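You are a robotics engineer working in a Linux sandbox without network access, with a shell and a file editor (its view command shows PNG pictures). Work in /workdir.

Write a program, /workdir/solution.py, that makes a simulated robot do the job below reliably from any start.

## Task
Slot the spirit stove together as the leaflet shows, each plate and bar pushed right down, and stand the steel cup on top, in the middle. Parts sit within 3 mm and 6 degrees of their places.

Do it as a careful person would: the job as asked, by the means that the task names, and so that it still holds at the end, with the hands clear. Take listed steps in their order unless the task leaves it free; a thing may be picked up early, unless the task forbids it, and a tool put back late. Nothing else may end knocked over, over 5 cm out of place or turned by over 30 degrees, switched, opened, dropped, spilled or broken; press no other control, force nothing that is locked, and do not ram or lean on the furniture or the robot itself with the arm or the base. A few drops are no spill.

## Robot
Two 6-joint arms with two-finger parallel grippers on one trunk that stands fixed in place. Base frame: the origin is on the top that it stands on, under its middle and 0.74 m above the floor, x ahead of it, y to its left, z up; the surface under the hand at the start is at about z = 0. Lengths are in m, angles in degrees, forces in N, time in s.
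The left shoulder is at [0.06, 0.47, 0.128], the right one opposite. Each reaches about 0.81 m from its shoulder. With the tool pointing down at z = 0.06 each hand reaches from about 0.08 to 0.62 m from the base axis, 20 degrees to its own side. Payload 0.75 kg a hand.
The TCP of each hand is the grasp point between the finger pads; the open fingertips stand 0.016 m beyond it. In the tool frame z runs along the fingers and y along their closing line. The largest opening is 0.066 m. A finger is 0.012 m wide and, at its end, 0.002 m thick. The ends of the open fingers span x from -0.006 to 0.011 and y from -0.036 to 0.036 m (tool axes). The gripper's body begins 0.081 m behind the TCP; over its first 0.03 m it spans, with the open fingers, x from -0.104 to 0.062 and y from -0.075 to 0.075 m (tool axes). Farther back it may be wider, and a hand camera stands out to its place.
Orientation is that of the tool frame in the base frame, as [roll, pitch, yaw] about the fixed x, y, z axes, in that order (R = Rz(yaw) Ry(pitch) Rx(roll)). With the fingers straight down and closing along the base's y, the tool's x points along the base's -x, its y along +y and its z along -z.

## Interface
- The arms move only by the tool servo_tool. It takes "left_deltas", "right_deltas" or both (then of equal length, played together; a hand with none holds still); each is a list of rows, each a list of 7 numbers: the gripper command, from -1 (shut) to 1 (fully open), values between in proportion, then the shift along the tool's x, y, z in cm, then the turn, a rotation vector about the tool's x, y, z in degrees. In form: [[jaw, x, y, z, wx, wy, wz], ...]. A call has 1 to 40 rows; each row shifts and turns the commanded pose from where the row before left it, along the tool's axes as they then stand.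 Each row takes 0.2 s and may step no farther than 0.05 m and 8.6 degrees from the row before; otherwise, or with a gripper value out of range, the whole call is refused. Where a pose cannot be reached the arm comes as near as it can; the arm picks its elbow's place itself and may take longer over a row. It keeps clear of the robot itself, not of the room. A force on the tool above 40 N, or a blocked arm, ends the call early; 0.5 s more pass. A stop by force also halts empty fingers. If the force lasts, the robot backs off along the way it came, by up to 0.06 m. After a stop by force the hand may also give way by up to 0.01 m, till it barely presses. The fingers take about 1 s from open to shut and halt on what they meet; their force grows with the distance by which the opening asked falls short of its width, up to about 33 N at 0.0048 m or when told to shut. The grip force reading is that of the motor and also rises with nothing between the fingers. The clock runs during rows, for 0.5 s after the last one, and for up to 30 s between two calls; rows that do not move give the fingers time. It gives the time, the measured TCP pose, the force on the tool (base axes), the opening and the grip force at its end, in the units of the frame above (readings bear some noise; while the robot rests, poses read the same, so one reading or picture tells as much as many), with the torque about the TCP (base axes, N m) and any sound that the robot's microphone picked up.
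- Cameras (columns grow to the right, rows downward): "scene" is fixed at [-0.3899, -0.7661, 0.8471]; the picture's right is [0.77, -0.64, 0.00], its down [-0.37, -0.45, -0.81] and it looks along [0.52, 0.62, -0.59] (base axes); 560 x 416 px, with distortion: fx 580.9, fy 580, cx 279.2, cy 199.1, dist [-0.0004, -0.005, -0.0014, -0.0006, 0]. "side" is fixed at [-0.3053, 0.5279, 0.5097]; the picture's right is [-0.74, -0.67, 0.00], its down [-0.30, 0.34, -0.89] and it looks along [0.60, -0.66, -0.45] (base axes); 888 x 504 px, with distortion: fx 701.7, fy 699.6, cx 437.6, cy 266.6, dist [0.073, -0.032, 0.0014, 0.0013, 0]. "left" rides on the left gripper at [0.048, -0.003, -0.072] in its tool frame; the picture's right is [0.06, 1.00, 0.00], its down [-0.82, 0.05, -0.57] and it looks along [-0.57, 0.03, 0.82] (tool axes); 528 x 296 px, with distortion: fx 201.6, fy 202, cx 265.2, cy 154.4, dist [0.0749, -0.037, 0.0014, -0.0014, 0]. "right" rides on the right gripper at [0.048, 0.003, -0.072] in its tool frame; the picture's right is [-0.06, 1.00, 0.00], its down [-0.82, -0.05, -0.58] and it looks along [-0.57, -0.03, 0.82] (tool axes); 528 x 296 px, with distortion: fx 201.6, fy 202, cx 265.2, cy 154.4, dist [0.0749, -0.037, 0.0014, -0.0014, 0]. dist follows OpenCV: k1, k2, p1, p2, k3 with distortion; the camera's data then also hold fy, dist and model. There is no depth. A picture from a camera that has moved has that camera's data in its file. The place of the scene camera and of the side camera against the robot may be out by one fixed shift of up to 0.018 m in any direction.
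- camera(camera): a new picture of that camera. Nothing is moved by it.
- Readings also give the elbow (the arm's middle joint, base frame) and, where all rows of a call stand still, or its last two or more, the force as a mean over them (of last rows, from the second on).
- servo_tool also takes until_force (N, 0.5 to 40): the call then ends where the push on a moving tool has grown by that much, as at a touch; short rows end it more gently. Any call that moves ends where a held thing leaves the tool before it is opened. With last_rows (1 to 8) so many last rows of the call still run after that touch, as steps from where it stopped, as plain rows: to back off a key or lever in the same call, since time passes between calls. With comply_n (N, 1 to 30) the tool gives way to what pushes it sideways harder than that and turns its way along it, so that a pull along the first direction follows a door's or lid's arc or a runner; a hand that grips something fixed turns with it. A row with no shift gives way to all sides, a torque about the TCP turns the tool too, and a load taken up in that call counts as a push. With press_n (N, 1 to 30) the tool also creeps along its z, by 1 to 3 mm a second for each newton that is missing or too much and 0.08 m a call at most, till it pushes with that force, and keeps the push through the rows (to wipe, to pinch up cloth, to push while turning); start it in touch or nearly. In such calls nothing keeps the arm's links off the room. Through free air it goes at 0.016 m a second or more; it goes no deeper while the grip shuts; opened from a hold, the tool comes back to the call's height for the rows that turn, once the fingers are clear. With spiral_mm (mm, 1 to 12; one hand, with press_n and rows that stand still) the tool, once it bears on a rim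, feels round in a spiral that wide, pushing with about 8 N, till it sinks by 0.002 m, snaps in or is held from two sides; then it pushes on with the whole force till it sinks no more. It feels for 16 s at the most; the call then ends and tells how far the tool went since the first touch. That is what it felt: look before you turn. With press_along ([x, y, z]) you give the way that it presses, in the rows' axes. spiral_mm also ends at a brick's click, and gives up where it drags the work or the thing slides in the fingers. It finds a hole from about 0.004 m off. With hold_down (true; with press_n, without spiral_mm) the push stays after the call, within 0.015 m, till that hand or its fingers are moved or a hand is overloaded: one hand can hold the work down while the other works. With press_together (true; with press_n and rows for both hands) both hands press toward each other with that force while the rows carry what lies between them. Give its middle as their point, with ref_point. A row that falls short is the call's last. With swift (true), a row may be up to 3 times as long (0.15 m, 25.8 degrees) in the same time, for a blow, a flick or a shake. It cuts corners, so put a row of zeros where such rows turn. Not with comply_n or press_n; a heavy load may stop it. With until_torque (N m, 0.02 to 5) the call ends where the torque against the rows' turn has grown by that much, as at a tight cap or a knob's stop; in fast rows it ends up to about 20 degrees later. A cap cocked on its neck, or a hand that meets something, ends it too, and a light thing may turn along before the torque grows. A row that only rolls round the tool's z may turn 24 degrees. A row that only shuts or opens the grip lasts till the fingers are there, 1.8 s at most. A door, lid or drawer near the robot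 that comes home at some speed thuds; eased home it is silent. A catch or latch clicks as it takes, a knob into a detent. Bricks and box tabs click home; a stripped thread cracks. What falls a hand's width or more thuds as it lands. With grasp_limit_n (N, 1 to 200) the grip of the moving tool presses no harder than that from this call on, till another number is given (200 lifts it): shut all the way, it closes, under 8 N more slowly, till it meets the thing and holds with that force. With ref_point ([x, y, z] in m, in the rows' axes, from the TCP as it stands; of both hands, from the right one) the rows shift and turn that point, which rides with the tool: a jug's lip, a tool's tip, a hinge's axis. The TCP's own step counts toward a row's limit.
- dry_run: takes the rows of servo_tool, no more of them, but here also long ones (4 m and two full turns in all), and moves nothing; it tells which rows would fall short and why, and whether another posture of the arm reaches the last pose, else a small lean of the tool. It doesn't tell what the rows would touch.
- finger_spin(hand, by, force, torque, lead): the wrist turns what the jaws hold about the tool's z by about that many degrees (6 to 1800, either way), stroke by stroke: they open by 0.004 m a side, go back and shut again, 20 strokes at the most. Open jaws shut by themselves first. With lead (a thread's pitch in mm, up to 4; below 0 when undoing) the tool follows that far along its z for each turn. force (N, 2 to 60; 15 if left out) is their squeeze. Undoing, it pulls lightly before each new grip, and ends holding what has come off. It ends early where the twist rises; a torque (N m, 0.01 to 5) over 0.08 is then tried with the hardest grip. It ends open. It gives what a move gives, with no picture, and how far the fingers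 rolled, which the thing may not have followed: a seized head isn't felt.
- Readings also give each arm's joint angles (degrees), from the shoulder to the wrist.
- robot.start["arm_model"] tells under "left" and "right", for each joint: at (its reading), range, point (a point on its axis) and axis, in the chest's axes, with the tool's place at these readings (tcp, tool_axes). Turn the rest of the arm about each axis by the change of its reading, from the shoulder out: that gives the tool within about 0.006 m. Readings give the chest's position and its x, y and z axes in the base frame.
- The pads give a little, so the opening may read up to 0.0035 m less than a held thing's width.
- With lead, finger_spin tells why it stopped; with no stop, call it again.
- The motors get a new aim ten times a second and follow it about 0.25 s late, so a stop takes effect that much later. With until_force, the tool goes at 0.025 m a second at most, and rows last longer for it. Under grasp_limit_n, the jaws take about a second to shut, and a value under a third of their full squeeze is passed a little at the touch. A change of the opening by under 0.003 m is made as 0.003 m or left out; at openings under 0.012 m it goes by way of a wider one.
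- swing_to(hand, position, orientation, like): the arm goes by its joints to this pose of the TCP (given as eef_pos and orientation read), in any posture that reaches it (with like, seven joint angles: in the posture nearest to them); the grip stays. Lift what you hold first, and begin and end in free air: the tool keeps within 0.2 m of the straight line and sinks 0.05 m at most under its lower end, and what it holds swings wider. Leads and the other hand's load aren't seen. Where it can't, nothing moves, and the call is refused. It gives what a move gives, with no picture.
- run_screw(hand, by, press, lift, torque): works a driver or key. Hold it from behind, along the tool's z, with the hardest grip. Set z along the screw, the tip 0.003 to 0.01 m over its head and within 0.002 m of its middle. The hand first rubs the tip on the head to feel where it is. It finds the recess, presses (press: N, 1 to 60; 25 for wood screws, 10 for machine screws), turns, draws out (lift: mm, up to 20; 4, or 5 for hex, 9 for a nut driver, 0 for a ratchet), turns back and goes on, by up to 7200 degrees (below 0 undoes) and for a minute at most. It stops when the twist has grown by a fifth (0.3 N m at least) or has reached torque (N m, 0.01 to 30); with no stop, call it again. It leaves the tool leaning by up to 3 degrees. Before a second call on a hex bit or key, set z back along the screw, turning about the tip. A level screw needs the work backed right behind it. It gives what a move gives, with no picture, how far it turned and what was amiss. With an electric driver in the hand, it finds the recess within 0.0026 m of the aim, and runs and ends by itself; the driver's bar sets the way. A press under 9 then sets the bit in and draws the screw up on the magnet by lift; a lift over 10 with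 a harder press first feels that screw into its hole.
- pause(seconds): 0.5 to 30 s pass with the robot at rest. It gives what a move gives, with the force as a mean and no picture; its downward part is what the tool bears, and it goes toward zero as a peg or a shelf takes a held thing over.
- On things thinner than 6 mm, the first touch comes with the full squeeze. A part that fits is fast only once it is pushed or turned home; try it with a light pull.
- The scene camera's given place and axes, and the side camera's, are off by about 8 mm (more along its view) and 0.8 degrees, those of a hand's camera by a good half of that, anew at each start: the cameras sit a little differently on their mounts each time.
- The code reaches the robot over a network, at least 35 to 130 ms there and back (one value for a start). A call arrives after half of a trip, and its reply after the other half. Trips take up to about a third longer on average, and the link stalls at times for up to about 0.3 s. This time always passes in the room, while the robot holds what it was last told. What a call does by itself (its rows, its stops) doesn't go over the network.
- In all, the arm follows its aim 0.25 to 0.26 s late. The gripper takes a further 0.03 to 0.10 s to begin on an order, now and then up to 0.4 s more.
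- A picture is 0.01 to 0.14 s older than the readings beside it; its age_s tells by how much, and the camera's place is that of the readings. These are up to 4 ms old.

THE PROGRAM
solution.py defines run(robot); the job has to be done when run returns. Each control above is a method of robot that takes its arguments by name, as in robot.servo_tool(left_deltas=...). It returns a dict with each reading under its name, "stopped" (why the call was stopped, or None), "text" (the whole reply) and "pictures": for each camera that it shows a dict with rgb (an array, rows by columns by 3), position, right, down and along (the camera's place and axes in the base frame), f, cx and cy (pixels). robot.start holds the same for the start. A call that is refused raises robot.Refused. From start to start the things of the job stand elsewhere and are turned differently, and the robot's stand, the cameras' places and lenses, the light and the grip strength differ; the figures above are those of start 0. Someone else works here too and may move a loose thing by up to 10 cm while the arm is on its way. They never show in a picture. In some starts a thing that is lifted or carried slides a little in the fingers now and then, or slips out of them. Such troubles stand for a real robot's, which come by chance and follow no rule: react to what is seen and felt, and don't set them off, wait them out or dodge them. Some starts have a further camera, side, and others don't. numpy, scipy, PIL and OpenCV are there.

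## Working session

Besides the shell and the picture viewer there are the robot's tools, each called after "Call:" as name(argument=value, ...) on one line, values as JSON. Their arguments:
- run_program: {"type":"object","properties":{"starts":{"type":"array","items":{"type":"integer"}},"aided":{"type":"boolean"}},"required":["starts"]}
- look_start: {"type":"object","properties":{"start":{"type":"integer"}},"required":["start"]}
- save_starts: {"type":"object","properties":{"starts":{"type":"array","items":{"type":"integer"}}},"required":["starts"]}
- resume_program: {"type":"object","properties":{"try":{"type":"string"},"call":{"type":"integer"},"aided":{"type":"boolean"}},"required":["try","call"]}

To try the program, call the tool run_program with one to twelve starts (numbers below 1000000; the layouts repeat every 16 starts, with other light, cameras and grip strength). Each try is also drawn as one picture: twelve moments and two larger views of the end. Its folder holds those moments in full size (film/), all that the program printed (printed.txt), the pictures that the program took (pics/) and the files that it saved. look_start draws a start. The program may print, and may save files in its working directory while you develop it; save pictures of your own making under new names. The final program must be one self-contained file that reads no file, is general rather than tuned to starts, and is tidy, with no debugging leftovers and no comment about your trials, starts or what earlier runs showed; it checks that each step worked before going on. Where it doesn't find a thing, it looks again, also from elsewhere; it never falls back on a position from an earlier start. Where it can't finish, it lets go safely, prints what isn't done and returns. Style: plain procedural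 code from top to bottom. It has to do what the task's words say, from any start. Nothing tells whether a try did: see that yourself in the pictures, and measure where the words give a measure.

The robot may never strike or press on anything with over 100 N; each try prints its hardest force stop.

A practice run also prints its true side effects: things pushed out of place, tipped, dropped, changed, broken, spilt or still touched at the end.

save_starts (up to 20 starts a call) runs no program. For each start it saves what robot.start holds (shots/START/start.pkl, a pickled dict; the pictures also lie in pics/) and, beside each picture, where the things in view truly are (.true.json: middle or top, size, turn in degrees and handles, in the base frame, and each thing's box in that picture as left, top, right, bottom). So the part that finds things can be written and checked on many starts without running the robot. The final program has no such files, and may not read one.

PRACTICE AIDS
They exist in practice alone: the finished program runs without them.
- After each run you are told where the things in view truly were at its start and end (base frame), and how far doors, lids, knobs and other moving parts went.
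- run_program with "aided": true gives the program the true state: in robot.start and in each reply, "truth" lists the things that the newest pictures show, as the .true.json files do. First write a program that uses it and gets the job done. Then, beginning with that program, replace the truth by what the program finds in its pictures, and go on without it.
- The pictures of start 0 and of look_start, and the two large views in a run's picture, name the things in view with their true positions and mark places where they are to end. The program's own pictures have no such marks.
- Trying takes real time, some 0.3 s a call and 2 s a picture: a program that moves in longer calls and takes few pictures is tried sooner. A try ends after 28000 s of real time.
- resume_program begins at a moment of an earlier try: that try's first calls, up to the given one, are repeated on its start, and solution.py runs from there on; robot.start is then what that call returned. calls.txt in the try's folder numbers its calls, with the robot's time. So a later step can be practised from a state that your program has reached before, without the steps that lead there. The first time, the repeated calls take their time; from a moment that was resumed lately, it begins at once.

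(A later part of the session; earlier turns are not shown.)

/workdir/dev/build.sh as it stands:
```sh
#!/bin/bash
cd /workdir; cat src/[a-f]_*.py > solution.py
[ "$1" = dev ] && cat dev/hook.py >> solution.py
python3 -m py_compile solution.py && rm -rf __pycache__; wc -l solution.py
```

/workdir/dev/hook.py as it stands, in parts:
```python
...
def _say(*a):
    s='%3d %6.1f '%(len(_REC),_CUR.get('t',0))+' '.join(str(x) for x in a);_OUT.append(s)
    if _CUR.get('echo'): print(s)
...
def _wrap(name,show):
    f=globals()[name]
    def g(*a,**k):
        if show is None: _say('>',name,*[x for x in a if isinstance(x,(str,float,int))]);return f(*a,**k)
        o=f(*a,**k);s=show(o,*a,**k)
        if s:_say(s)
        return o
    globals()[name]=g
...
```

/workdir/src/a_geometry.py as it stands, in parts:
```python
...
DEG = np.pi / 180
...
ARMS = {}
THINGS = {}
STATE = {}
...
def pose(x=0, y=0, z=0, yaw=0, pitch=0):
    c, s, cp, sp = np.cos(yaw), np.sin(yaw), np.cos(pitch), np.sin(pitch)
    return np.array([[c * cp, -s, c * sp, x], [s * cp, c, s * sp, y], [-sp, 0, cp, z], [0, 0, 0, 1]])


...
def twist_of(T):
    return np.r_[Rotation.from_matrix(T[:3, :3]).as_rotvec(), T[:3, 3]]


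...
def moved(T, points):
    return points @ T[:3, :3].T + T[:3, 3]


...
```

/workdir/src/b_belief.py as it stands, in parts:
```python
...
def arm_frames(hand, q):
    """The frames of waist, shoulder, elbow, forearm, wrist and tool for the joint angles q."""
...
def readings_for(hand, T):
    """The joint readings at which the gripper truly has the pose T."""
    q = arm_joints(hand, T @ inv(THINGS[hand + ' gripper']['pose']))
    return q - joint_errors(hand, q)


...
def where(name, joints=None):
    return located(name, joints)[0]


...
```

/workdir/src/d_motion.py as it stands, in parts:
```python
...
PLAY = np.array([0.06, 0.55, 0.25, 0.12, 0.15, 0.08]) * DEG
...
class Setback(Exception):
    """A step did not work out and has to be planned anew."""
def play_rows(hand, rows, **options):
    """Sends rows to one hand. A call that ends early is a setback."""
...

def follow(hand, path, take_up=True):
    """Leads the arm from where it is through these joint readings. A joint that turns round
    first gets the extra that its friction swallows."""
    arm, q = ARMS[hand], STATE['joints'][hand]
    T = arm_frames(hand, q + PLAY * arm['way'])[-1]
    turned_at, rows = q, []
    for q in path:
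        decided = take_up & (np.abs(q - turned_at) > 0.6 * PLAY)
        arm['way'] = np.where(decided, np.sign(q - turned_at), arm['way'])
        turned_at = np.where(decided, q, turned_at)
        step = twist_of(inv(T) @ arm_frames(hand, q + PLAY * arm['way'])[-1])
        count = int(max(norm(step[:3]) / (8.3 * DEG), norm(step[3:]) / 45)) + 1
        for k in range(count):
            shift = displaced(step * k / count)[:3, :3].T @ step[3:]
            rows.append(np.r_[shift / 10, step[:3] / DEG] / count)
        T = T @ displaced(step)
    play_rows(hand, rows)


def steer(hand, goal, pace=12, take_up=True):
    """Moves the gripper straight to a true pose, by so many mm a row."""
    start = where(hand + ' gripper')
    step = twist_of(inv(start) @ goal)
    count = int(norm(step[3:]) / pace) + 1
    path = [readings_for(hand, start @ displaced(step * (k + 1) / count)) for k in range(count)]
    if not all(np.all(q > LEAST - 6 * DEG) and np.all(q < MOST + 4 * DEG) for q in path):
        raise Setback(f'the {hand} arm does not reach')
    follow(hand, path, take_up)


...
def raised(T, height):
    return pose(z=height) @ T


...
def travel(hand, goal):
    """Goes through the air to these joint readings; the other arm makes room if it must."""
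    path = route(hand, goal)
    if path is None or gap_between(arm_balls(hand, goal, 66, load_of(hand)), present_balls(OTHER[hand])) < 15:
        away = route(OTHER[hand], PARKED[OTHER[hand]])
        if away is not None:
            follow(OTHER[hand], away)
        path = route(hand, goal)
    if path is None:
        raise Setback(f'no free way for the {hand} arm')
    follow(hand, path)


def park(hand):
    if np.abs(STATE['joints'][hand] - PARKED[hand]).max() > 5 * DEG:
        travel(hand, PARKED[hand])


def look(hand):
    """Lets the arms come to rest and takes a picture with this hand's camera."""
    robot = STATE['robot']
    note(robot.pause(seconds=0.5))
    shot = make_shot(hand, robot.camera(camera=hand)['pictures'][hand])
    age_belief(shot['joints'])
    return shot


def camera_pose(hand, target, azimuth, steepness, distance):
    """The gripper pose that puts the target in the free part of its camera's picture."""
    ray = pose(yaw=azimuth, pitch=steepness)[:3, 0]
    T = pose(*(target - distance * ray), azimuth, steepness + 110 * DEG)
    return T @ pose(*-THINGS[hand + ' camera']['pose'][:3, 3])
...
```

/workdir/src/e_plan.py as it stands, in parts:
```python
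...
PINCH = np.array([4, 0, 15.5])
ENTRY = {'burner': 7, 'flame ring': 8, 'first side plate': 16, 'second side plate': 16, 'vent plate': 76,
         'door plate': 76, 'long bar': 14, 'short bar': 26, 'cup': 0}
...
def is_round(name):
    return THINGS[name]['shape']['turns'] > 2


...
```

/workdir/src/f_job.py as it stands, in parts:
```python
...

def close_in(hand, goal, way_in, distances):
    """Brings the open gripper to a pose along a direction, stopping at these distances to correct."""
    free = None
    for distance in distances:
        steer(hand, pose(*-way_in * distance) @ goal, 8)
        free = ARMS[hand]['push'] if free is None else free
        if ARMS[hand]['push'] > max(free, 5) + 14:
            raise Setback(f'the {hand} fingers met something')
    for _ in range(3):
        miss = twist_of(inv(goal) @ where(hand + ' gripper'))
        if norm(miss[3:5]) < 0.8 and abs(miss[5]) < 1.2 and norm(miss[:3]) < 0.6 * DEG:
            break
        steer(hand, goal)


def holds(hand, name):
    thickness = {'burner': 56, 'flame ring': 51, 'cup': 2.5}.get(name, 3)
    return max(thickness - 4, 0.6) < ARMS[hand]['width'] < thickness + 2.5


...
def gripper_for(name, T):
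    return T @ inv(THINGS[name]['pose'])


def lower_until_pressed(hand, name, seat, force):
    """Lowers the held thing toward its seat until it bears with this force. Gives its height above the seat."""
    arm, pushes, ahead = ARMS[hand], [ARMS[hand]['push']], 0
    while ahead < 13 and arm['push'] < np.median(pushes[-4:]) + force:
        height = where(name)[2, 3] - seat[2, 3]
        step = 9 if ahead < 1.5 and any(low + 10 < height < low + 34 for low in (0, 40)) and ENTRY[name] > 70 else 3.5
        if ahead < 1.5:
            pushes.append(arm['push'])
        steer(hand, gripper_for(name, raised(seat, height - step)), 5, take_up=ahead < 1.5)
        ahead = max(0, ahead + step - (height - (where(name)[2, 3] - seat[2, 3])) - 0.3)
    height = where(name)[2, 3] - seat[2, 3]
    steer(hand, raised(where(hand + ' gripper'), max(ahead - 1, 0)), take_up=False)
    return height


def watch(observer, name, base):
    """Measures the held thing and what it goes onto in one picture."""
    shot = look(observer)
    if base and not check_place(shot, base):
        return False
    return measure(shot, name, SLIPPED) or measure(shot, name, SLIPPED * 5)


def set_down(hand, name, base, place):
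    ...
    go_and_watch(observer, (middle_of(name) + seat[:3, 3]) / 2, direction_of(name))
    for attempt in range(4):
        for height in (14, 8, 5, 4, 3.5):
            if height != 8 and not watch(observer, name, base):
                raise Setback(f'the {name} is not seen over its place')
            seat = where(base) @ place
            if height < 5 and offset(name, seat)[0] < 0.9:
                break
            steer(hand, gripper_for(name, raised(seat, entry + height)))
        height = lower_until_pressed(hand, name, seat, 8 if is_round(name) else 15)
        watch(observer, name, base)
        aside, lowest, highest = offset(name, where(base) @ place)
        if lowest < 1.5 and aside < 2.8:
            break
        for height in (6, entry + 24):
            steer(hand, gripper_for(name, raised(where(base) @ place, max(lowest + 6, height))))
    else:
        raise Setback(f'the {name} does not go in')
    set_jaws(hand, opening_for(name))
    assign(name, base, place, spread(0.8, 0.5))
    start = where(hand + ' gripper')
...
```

```bash
cd /workdir && cat dev/hook.py dev/replay.py dev/t6.py dev/t1.py dev/x2.py; ls runs; cat start0/pics/000_scene.json | head -50; ls shots/0/pics; cat shots/0/pics/*scene*.true.json | head -120
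```

```text
# ================================================================ development hook
import pickle as _pk, time as _tm, traceback as _tb, sys as _sys
np.set_printoptions(precision=1, suppress=True, linewidth=200)
_REC=[];_OUT=[];_CUR={}
def _say(*a):
    s='%3d %6.1f '%(len(_REC),_CUR.get('t',0))+' '.join(str(x) for x in a);_OUT.append(s)
    if _CUR.get('echo'): print(s)
class _Robot:
    def __init__(s,r): s.r=r;s.start=r.start;s.Refused=getattr(r,'Refused',Exception)
    def __getattr__(s,n):
        def f(**k):
            o=getattr(s.r,n)(**k);_REC.append((n,k,o));_CUR['t']=o.get('time',_CUR.get('t',0))
            if 'truth' in o and n=='camera': _CUR['truth']=o['truth']
            if o.get('stopped'): _say('STOPPED',o['stopped'])
            return o
        return f
def _wrap(name,show):
    f=globals()[name]
    def g(*a,**k):
        if show is None: _say('>',name,*[x for x in a if isinstance(x,(str,float,int))]);return f(*a,**k)
        o=f(*a,**k);s=show(o,*a,**k)
        if s:_say(s)
        return o
    globals()[name]=g
def _tw(t): return np.r_[t[:3]/DEG,t[3:]]
def _sf(o,shot,name,*a):
    if _CUR.get('draw'): _CUR['draw'](shot,name,o)
    if not o['length']: return
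    if _CUR.get('quiet'): return
    return '    fit %s/%s share %.2f len %d tw %s chi %.0f'%(shot['hand'],name,o['share'],o['length'],_tw(o['twist']),o['surprise'])
_wrap('fit_thing',_sf)
_wrap('detect',lambda o,s,n:'detect %s %s %s'%(n,o,np.r_[where(n)[:2,3],twist_of(where(n))[2]/DEG] if o else ''))
_wrap('plan',lambda o,n,s:'plan %s cost %.1f %s'%(n,o['cost'],' '.join([o.get('taker',''),o.get('setter','')]+['%s/%.0f'%(moved(o[k],PINCH),np.degrees(np.arcsin(o[k][0,2]))) for k in('grip','next_grip') if k in o])))
def _ss(o,h,goal,*a,**k):
    T=where(h+' gripper');e=twist_of(T@inv(goal))[:3]/DEG
    return '    steer %s z %.1f err %s rot %s Fz %.1f w %.1f'%(h,goal[2,3],T[:3,3]-goal[:3,3],e,ARMS[h]['push'],ARMS[h]['width'])
_wrap('steer',_ss)
_wrap('travel',lambda o,h,g:'  travel %s q %s at %s err %s'%(h,g/DEG,where(h+' gripper')[:3,3],arm_frames(h,STATE['joints'][h])[-1,:3,3]-arm_frames(h,g)[-1,:3,3]))
_wrap('set_jaws',lambda o,h,w:'  jaws %s %s -> %.1f'%(h,w,ARMS[h]['width']))
_wrap('offset',lambda o,n,g:'  offset %s %s'%(n,np.array(o)))
_wrap('lower_until_pressed',lambda o,*a:'  pressed at %.1f'%o)
_wrap('set_down',lambda o,h,n,*a:'SET %s %s'%(n,_tw(twist_of(inv(THINGS[n]['seat'])@THINGS[n]['pose']))))
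for _n in('take','pass_over','set_down','survey','go_and_watch','push_home','recover'):
    if _n in globals(): _wrap(_n,None)
_wrap('settle',lambda o,*a:'settled %s %s'%([ARMS[h]['error']/DEG for h in HANDS],[np.r_[where(n)[:2,3],twist_of(where(n))[2]/DEG] for n in LOOSE]))
_Setback=Setback.__init__
def _si(s,m): _say('SETBACK',m);_Setback(s,m)
Setback.__init__=_si
_run=run
def run(robot):
    t0=_tm.process_time()
    try: _run(_Robot(robot))
    except Exception: _say(_tb.format_exc());print(_tb.format_exc()[-400:])
    finally:
        _say('cal',[(h,ARMS[h]['error']/DEG) for h in HANDS],'cpu',_tm.process_time()-t0)
        if not _CUR.get('echo'):
            open('log.txt','w').write('\n'.join(_OUT)+'\n');_pk.dump((robot.start,_REC),open('rec.pkl','wb'))
            print('\n'.join(s[:150] for s in _OUT if 'SETBACK' in s))
# usage: replay.py RUNDIR [draw call numbers a,b,c] [names] ; replays the run's own solution.py (or SRC=cur for current build)
import sys,os,pickle,glob,numpy as np,cv2
os.environ.setdefault('OMP_NUM_THREADS','1')
sys.path.insert(0,'/workdir/dev')
from mont import mont
d=glob.glob('/workdir/runs/%03d_*'%int(sys.argv[1]))[0] if sys.argv[1].isdigit() else sys.argv[1]
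calls=[int(x) for x in sys.argv[2].split(',')] if len(sys.argv)>2 else []
names=sys.argv[3].split(',') if len(sys.argv)>3 and sys.argv[3] else None
start,rec=pickle.load(open(d+'/rec.pkl','rb'))
G={'__name__':'sol'}
exec(compile(open('/workdir/solution.py' if os.environ.get('SRC') else d+'/solution.py').read(),'solution.py','exec'),G)
class End(BaseException): pass
class R:
    def __init__(s): s.start=start;s.i=0;s.Refused=KeyError
    def __getattr__(s,n):
        def f(**k):
            if s.i>=len(rec) or (calls and s.i>=max(calls)): raise End()
            m,kk,o=rec[s.i];s.i+=1
            if m!=n: print('DIVERGED',s.i,m,n);raise End()
            return o
        return f
ims=[]
def overlay(shot,name,o,Z=4):
    g=G;joints=shot['joints'];cam=g['where'](shot['hand']+' camera',joints)
    T0=g['where'](name,joints);inv=np.linalg.inv
    group=[name]+g['carried_by'](name)
    solids=[(g['THINGS'][n]['shape'],inv(cam)@g['where'](n,joints)) for n in g['THINGS'] if g['THINGS'][n]['shape'] and n not in group and g['known'](n)]
    oh=g['OTHER'][shot['hand']]
    solids.append((g['hand_shape'](shot['widths'][oh]),inv(cam)@g['where'](oh+' gripper',joints)))
    T=inv(cam)@T0@g['displaced'](o['twist'])
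    placed=[(g['THINGS'][n]['shape'],T@inv(T0)@g['where'](n,joints)) for n in group]
    px=np.concatenate([g['edge_samples'](shot,s,at,placed+solids,2)[1] for s,at in placed])
    if len(px)==0: return None
    lo=np.maximum(px.min(0)-14,0).astype(int);hi=np.minimum(px.max(0)+14,[528,296]).astype(int)
    Z=min(640/(hi[0]-lo[0]),480/(hi[1]-lo[1]))
    im=(255*(shot['rgb'][lo[1]:hi[1],lo[0]:hi[0]]/255)**float(os.environ.get('GAM',0.6))).astype(np.uint8)
    im=cv2.resize(im,None,fx=Z,fy=Z,interpolation=cv2.INTER_CUBIC);raw=im.copy()
    for p in (px-lo+0.5)*Z-0.5: cv2.circle(im,(int(p[0]*16),int(p[1]*16)),12,(0,255,0),-1,cv2.LINE_AA,4)
    cv2.putText(im,'%d %s %.2f'%(len(G['_REC']),name,o['share']),(3,14),0,0.5,(255,255,0),1)
    out=[]
    for a in ([raw,im] if os.environ.get('RAW') else [im]):
        c=np.zeros((480,640,3),np.uint8);c[:min(480,a.shape[0]),:min(640,a.shape[1])]=a[:480,:640];out.append(c)
    return out
def draw(shot,name,o):
    if len(G['_REC']) in calls and (not names or any(n in name for n in names)) and o['length']>0:
        ims.extend(overlay(shot,name,o) or [])
G['_CUR'].update(echo=bool(os.environ.get('ECHO',1)),draw=draw)
if not os.environ.get('V'):
    import io,contextlib
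    with contextlib.redirect_stdout(io.StringIO()):
        try: G['run'](R())
        except End: pass
else:
    try: G['run'](R())
    except End: pass
if ims: mont(ims[:int(os.environ.get('N',9))],2 if len(ims)<=4 or os.environ.get('RAW') else 3,'/workdir/v/a.png');print(len(ims),'overlays')
import pickle,numpy as np,sys,glob
exec(''.join(open(f'/workdir/src/{f}.py').read() for f in('a_geometry','b_belief')))
np.set_printoptions(precision=2,suppress=True,linewidth=200)
def steps(run):
    start,rec=pickle.load(open(run+'/rec.pkl','rb'))
    class R: pass
    r=R();r.start=start;set_up(r);last=start;out=[]
    def tau(o,h):
        T=read_pose(o,h);q=arm_joints(h,T);S,w=joint_screws(h,q)
        F=np.array(o[h+'_force']);M=np.array(o[h+'_wrist_torque'])+np.cross(T[:3,3]/1000,F)
        return q,-(S[:3].T@M+S[3:].T@F/1000),w
    for i,(n,k,o) in enumerate(rec):
        if 'left_eef_pos' not in o: continue
        for h in HANDS:
            if h+'_deltas' in k:
                D=np.eye(4)
                for row in k[h+'_deltas']: D=D@displaced(np.r_[np.array(row[4:])*DEG,np.array(row[1:4])*10])
                q0,t0,w=tau(last,h);q1,t1,w=tau(o,h)
                out.append(dict(i=i+1,h=h,q0=q0,q1=q1,t0=t0,t1=t1,w=w,D=D,n=len(k[h+'_deltas']),T0=read_pose(last,h),T1=read_pose(o,h),A=dict(ARMS[h])))
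        last=o
    return out
if __name__=='__main__':
  for run in sys.argv[1:]:
    S=steps(run)
    S=[s for s in S if norm(s['D'][:3,3])<30 and norm(twist_of(s['D'])[:3])<5*DEG]
    K=np.ones(6)*1e9
    for it in range(4):
        X=np.array([s['t1']-s['t0'] for s in S])
        Y=np.array([(arm_joints(s['h'],arm_frames(s['h'],s['q0']+s['t0']/K*DEG)[-1]@s['D'])-s['t0']/K*DEG-s['q1'])/DEG for s in S])
        c=(X*Y).sum(0)/(X*X).sum(0);K=1/c
    print(run,len(S),'K Nm/deg',K,'\n resid deg',(Y-X*c).std(0),'sd Y',Y.std(0))
    for s,x,y in list(zip(S,X,Y))[:45]: print(s['i'],'dq',(s['q1']-s['q0'])/DEG,'defl',s['t1']/K,'res',y-x*c)
import sys,pickle,time,numpy as np
for f in('a_geometry','b_belief','c_vision'): exec(open(f'/workdir/src/{f}.py').read())
from mont import *
np.set_printoptions(precision=2,suppress=True,linewidth=170)
class R: pass
_fit=fit_edges
def fit_edges(*a,**k):
    o=_fit(*a,**k);LAST.append(o);return o
LAST=[]
def tru(truth,name):
    m={'pan':'stove pan','first rack':'plate rest','second rack':'plate rest','burner':'spirit burner','cup':'steel cup'}
    ts=[t for t in truth if t['name']==m.get(name,name)]
    if 'rack' in name: ts=sorted(ts,key=lambda t:t['centre'][1]*(-1 if name[0]=='f' else 1))
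    t=ts[0];T=pose(t['centre'][0]*1000,t['centre'][1]*1000,0,t['yaw']*DEG)
    return T@pose(x=-14) if name=='cup' else T@pose(yaw=90*DEG)
if __name__=='__main__':
  for k in range(16):
    r=R();r.start=pickle.load(open(f'../shots/{k}/start.pkl','rb'));set_up(r);out=[]
    for h in HANDS:
        M=THINGS[h+' camera']['pose'];ok=find_fingers(make_shot(h,r.start['pictures'][h]))
        out+=[round(LAST[-1]['share'],2),twist_of(inv(M)@THINGS[h+' camera']['pose'])*([57.3]*3+[1]*3)]
    print(k,*out)
  print(ARMS)
  mont([(make_shot(h,r.start['pictures'][h])['free'][...,None]*0.6+0.4)*255*(r.start['pictures'][h]['rgb']/255)**0.5 for h in HANDS],2,'/workdir/v/a.png')
def _run(robot):
    set_up(robot)
    STATE.update(handle=np.zeros(120), extent=np.array([445, 330, 300]))
    park('right');out=[]
    travel('left',readings_for('left',pose(300,250,300,pitch=180*DEG)))
    for row in ([0,0,0,0,0,0.1],[0,0,0,0,0.1,0],[0,0,0.2,0,0.001,0],[0,0,0.2,0,0,0],[0,0.02,0,0,0,0],[0,0,0,0,0,1.03]):
        play_rows('left',[np.array(row)*10]*2)
        L=[]
        for k in range(26):
            play_rows('left',[row]);L.append((arm_frames('left',STATE['joints']['left'])[-1],STATE['joints']['left']))
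        out.append((row,L))
    _pk.dump(out,open('x2.pkl','wb'))
002_start3
003_start0
004_start0
005_start4
006_start5
007_start11
007_start5
008_start5
009_start5
010_start0
011_start0
011_start5
012_start5
013_start5
{"position": [-0.3899, -0.7661, 0.8471], "right": [0.7707, -0.6372, 0.0], "down": [-0.3745, -0.4529, -0.8091], "along": [0.5156, 0.6235, -0.5877], "f": 580.9, "cx": 279.2, "cy": 199.1, "fy": 580.0, "dist": [-0.0004, -0.005, -0.0014, -0.0006, 0], "model": "radial", "age_s": 0.099}000_left.json
000_left.png
000_left.true.json
000_right.json
000_right.png
000_right.true.json
000_scene.json
000_scene.png
000_scene.true.json
000_side.json
000_side.png
000_side.true.json
{"time_s": 0.0, "things": [{"name": "stove pan", "centre": [0.25, 0.016, 0.011], "size": [0.163, 0.142, 0.022], "yaw": -109.0, "tilt": 0, "foot_top_z": [0.0, 0.022], "box": [229, 215, 314, 276]}, {"name": "side plate", "centre": [0.193, 0.217, 0.05], "size": [0.13, 0.003, 0.076], "yaw": -15.0, "tilt": 0, "foot_top_z": [0.012, 0.088], "box": [169, 178, 225, 219]}, {"name": "side plate", "centre": [0.221, -0.285, 0.05], "size": [0.13, 0.003, 0.076], "yaw": 6.0, "tilt": 0, "foot_top_z": [0.012, 0.088], "box": [336, 285, 376, 347]}, {"name": "door plate", "centre": [0.215, -0.235, 0.05], "size": [0.15, 0.003, 0.076], "yaw": 6.0, "tilt": 0, "foot_top_z": [0.012, 0.088], "box": [311, 265, 365, 335]}, {"name": "vent plate", "centre": [0.206, 0.266, 0.05], "size": [0.15, 0.003, 0.076], "yaw": -15.0, "tilt": 0, "foot_top_z": [0.012, 0.088], "box": [159, 167, 220, 208]}, {"name": "long pot bar", "centre": [0.18, 0.169, 0.025], "size": [0.144, 0.003, 0.026], "yaw": -15.0, "tilt": 0, "foot_top_z": [0.012, 0.038], "box": [175, 206, 235, 231]}, {"name": "short pot bar", "centre": [0.21, -0.185, 0.025], "size":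 [0.124, 0.003, 0.026], "yaw": 6.0, "tilt": 0, "foot_top_z": [0.012, 0.038], "box": [297, 275, 339, 317]}, {"name": "spirit burner", "centre": [0.483, 0.207, 0.019], "size": [0.056, 0.056, 0.038], "yaw": -16.0, "tilt": 0, "foot_top_z": [0.0, 0.038], "box": [283, 159, 304, 181]}, {"name": "flame ring", "centre": [0.394, 0.064, 0.008], "size": [0.051, 0.051, 0.016], "yaw": -155.0, "tilt": 0, "foot_top_z": [0.0, 0.016], "box": [293, 201, 315, 219]}, {"name": "steel cup", "centre": [0.448, -0.224, 0.035], "size": [0.092, 0.064, 0.07], "yaw": -120.0, "tilt": 0, "foot_top_z": [0.0, 0.07], "box": [409, 228, 427, 269]}, {"name": "plate rest", "centre": [0.215, -0.235, 0.011], "size": [0.14, 0.11, 0.021], "yaw": -84.0, "tilt": 0, "foot_top_z": [0.0, 0.021], "box": [293, 283, 373, 353]}, {"name": "plate rest", "centre": [0.193, 0.217, 0.011], "size": [0.14, 0.11, 0.021], "yaw": -105.0, "tilt": 0, "foot_top_z": [0.0, 0.021], "box": [169, 197, 231, 237]}, {"name": "stove leaflet", "centre": [0.645, -0.074, 0.133], "size": [0.42, 0.193, 0.265], "yaw": -84.0, "tilt": 0, "foot_top_z": [0.0, 0.265], "box": [327, 71, 531, 256]}, {"name": "penlight cell", "centre": [0.265, -0.48, 0.012], "size": [0.014, 0.014, 0.05], "yaw": -90.0, "tilt": 90, "foot_top_z": [0.004, 0.02], "box": [446, 369, 469, 390]}, {"name": "green flashlight", "centre": [0.38, -0.535, 0.073], "size": [0.03, 0.035, 0.147], "yaw": -81.0, "tilt": 0, "foot_top_z": [0.0, 0.147], "box": [511, 307, 550, 377]}, {"name": "penlight cell", "centre": [0.265, -0.52, 0.012], "size": [0.014, 0.014, 0.05], "yaw": -90.0, "tilt": 90, "foot_top_z": [0.004, 0.02], "box": [466, 384, 489, 406]}]}
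```

View /workdir/start0/pics/000_side.png

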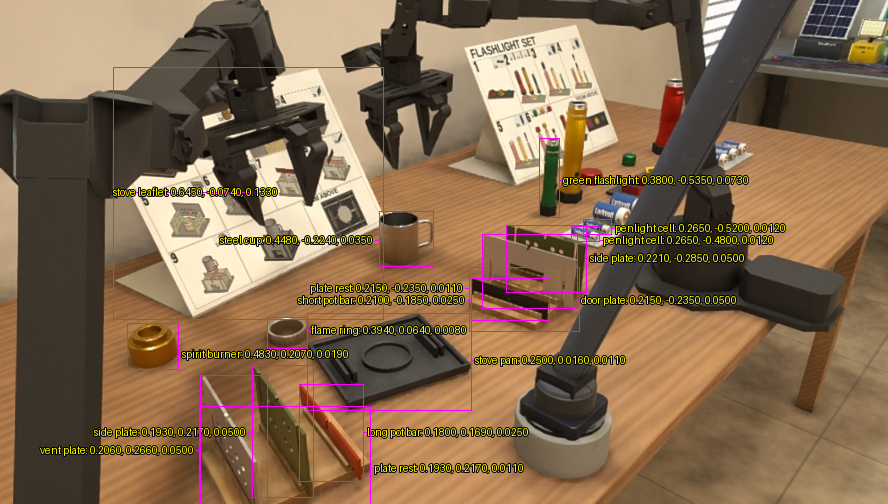

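```bash
cd /workdir && python3 - <<'E'
import re
p='src/d_motion.py';s=open(p).read()
s=s.replace('''def follow(hand, path, take_up=True):''','''def follow(hand, path):''')
s=s.replace('''decided = take_up & (np.abs(q - turned_at) > 0.6 * PLAY)''','''decided = np.abs(q - turned_at) > 0.6 * PLAY''')
s=s.replace('''def steer(hand, goal, pace=12, take_up=True):''','''def steer(hand, goal, pace=12):''')
s=s.replace('''    follow(hand, path, take_up)
''','''    follow(hand, path)


def nudge(hand, shift, pace=6):
    """Shifts the gripper without turning it, which the joints follow far more finely."""
    arm, q = ARMS[hand], STATE['joints'][hand]
    aim = readings_for(hand, pose(*shift) @ where(hand + ' gripper'))
    step = (arm_frames(hand, aim) - arm_frames(hand, q))[-1, :3, 3] @ arm_frames(hand, q + PLAY * arm['way'])[-1, :3, :3]
    count = int(norm(step) / pace) + 1
    arm['way'] = np.clip(arm['way'] + (aim - q) / PLAY, -1, 1)
    play_rows(hand, [np.r_[step / 10 / count, 0, 0, 0]] * count)


def bring(hand, goal, point, slant=0.6):
    """Takes a point of the gripper to where it is in the goal pose. Turns only if off by more than slant degrees."""
    start = where(hand + ' gripper')
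    if norm(twist_of(inv(start) @ goal)[:3]) > slant * DEG:
        steer(hand, goal, 8)
    else:
        nudge(hand, moved(goal - start, point))
''')
open(p,'w').write(s)

p='src/f_job.py';s=open(p).read()
a=s.index('def close_in');b=s.index('def holds')
s=s[:a]+'''def close_in(hand, goal, way_in, distances):
    """Brings the open gripper to a pose along a direction, stopping at these distances to correct."""
    free = None
    for i, distance in enumerate(distances):
        bring(hand, pose(*-way_in * distance) @ goal, PINCH, 0.6 if i == 0 else 1.2 if i == 1 else 5)
        free = ARMS[hand]['push'] if free is None else free
        if ARMS[hand]['push'] > max(free, 5) + 14:
            raise Setback(f'the {hand} fingers met something')
    for _ in range(3):
        miss = moved(inv(goal) @ where(hand + ' gripper'), PINCH) - PINCH
        if abs(miss[1]) < 0.7 and norm(miss) < 1.3:
            break
        bring(hand, goal, PINCH, 5)


'''+s[b:]
a=s.index('def lower_until_pressed');b=s.index('def watch')
s=s[:a]+'''def lower_until_pressed(hand, name, seat, force):
    """Lowers the held thing toward its seat until it bears with this force. Gives its height above the seat."""
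    arm, pushes, ahead = ARMS[hand], [ARMS[hand]['push']], 0
    while ahead < 13 and arm['push'] < np.median(pushes[-4:]) + force:
        miss = where(name)[:3, 3] - seat[:3, 3]
        step = 9 if ahead < 1.5 and any(low + 10 < miss[2] < low + 34 for low in (0, 40)) and ENTRY[name] > 70 else 3
        if ahead < 1.5:
            pushes.append(arm['push'])
        nudge(hand, np.r_[miss[:2] * (-0.4 if ahead < 1.5 else 0), -step], 5)
        ahead = max(0, ahead + step - (miss[2] - (where(name)[2, 3] - seat[2, 3])) - 0.2)
    height = where(name)[2, 3] - seat[2, 3]
    nudge(hand, (0, 0, max(ahead - 1, 0)))
    return height


'''+s[b:]
s=s.replace('''            steer(hand, gripper_for(name, raised(seat, entry + height)))
        height = lower''','''            bring(hand, gripper_for(name, raised(seat, entry + height)), THINGS[name]['pose'][:3, 3], 0.6 if height > 5 else 1.5)
        height = lower''')
s=s.replace("if lowest < 1.5 and aside < 2.8:","if lowest < 4.5 and aside < 2.8:")
s=s.replace("lower_until_pressed(hand, name, seat, 8 if is_round(name) else 15)","lower_until_pressed(hand, name, seat, 15)")
open(p,'w').write(s)

p='dev/hook.py';s=open(p).read()
s=s.replace("""            if 'truth' in o and n=='camera': _CUR['truth']=o['truth']
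""","""            if 'truth' in o: _truth(o['truth'])
""")
s=s.replace("class _Robot:","""_SEEN=[]
def _truth(ts):
    ts=ts['things'] if isinstance(ts,dict) else ts
    for t in ts:
        key=(t['name'],tuple(t['centre']),t['yaw'] if t['name'] not in('spirit burner','flame ring') else 0,t['tilt'])
        if key in _SEEN: continue
        _SEEN.append(key)
        if t['name']=='stove pan': _CUR['pan']=pose(t['centre'][0]*1000,t['centre'][1]*1000,0,(t['yaw']+90)*DEG)
        c=np.array(t['centre'])*1000
        if len(_REC)>12: _say('      TRUE',t['name'],c,'in pan',moved(inv(_CUR.get('pan',np.eye(4))),c),'yaw',t['yaw'],'tilt',t['tilt'],'foot/top',np.array(t['foot_top_z'])*1000)
class _Robot:""")
s=s.replace("_wrap('travel'","""def _sn(o,h,shift,*a):
    T=where(h+' gripper');T0=_CUR['T0']
    return '    nudge %s %s got %s rot %s z %.1f Fz %.1f w %.1f'%(h,np.array(shift,float),T[:3,3]-T0[:3,3],twist_of(T@inv(T0))[:3]/DEG,T[2,3],ARMS[h]['push'],ARMS[h]['width'])
_nudge=nudge
def nudge(h,*a,**k): _CUR['T0']=where(h+' gripper');return _nudge(h,*a,**k)
_wrap('nudge',_sn)
_wrap('travel'""")
open(p,'w').write(s)
E
dev/build.sh dev
```

```text
1407 solution.py
```

Call:
run_program(starts=[5], aided=true)

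```text
start 5: the program ran to its end; ended at 399 s after 403 calls; force stops 0; side effects: st back is still touched; picture: runs/014_start5/film.png
truly, at the start (base frame, m): stove pan middle [0.202, 0.011, 0.011], turned -83.0 degrees; side plate middle [0.239, 0.225, 0.05], turned 9.0 degrees; side plate middle [0.28, -0.262, 0.05], turned 1.0 degrees; door plate middle [0.279, -0.212, 0.05], turned 1.0 degrees; vent plate middle [0.231, 0.275, 0.05], turned 9.0 degrees; long pot bar middle [0.247, 0.176, 0.025], turned 9.0 degrees; short pot bar middle [0.278, -0.162, 0.025], turned 1.0 degrees; spirit burner middle [0.451, 0.179, 0.019], turned 166.0 degrees; flame ring middle [0.368, 0.072, 0.008], turned -159.0 degrees; steel cup middle [0.424, -0.179, 0.035], turned 65.0 degrees; plate rest middle [0.279, -0.212, 0.011], turned -89.0 degrees; plate rest middle [0.239, 0.225, 0.011], turned -81.0 degrees; stove leaflet middle [0.656, 0.093, 0.133], turned -90.0 degrees; penlight cell middle [0.265, -0.48, 0.012], turned -90.0 degrees; green flashlight middle [0.38, -0.535, 0.073], turned -81.0 degrees; penlight cell middle [0.265, -0.52, 0.012], turned -90.0 degrees
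truly, at the end (base frame, m): stove pan middle [0.202, 0.011, 0.011], turned -83.0 degrees; side plate middle [0.194, 0.071, 0.044], turned 7.0 degrees; side plate middle [0.208, -0.048, 0.044], turned 7.0 degrees; door plate middle [0.278, -0.213, 0.05], turned 1.0 degrees; vent plate middle [0.25, 0.017, 0.133], turned -83.0 degrees; long pot bar middle [0.246, 0.179, 0.025], turned 9.0 degrees; short pot bar middle [0.278, -0.163, 0.025], turned 1.0 degrees; spirit burner middle [0.202, 0.011, 0.025], turned -96.0 degrees; flame ring middle [0.202, 0.01, 0.044], turned 174.0 degrees; steel cup middle [0.424, -0.179, 0.035], turned 65.0 degrees; plate rest middle [0.278, -0.213, 0.011], turned -89.0 degrees; plate rest middle [0.238, 0.229, 0.011], turned -81.0 degrees; penlight cell middle [0.265, -0.48, 0.012], turned -90.0 degrees; stove leaflet middle [0.656, 0.093, 0.133], turned -90.0 degrees; penlight cell middle [0.265, -0.52, 0.012], turned -90.0 degrees
e: _say('>',name,*[x for x in a if isinstance(x,(str,float,int))]);return f(*a,**k)
                                                                                            ~^^^^^^^^
  File "solution.py", line 1364, in g
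    o=f(*a,**k);s=show(o,*a,**k)
  File "solution.py", line 1276, in set_down
    raise Setback(f'the {name} does not go in')
<run_path>.Setback: the vent plate does not go in

403  398.7 SETBACK the vent plate does not go in
```

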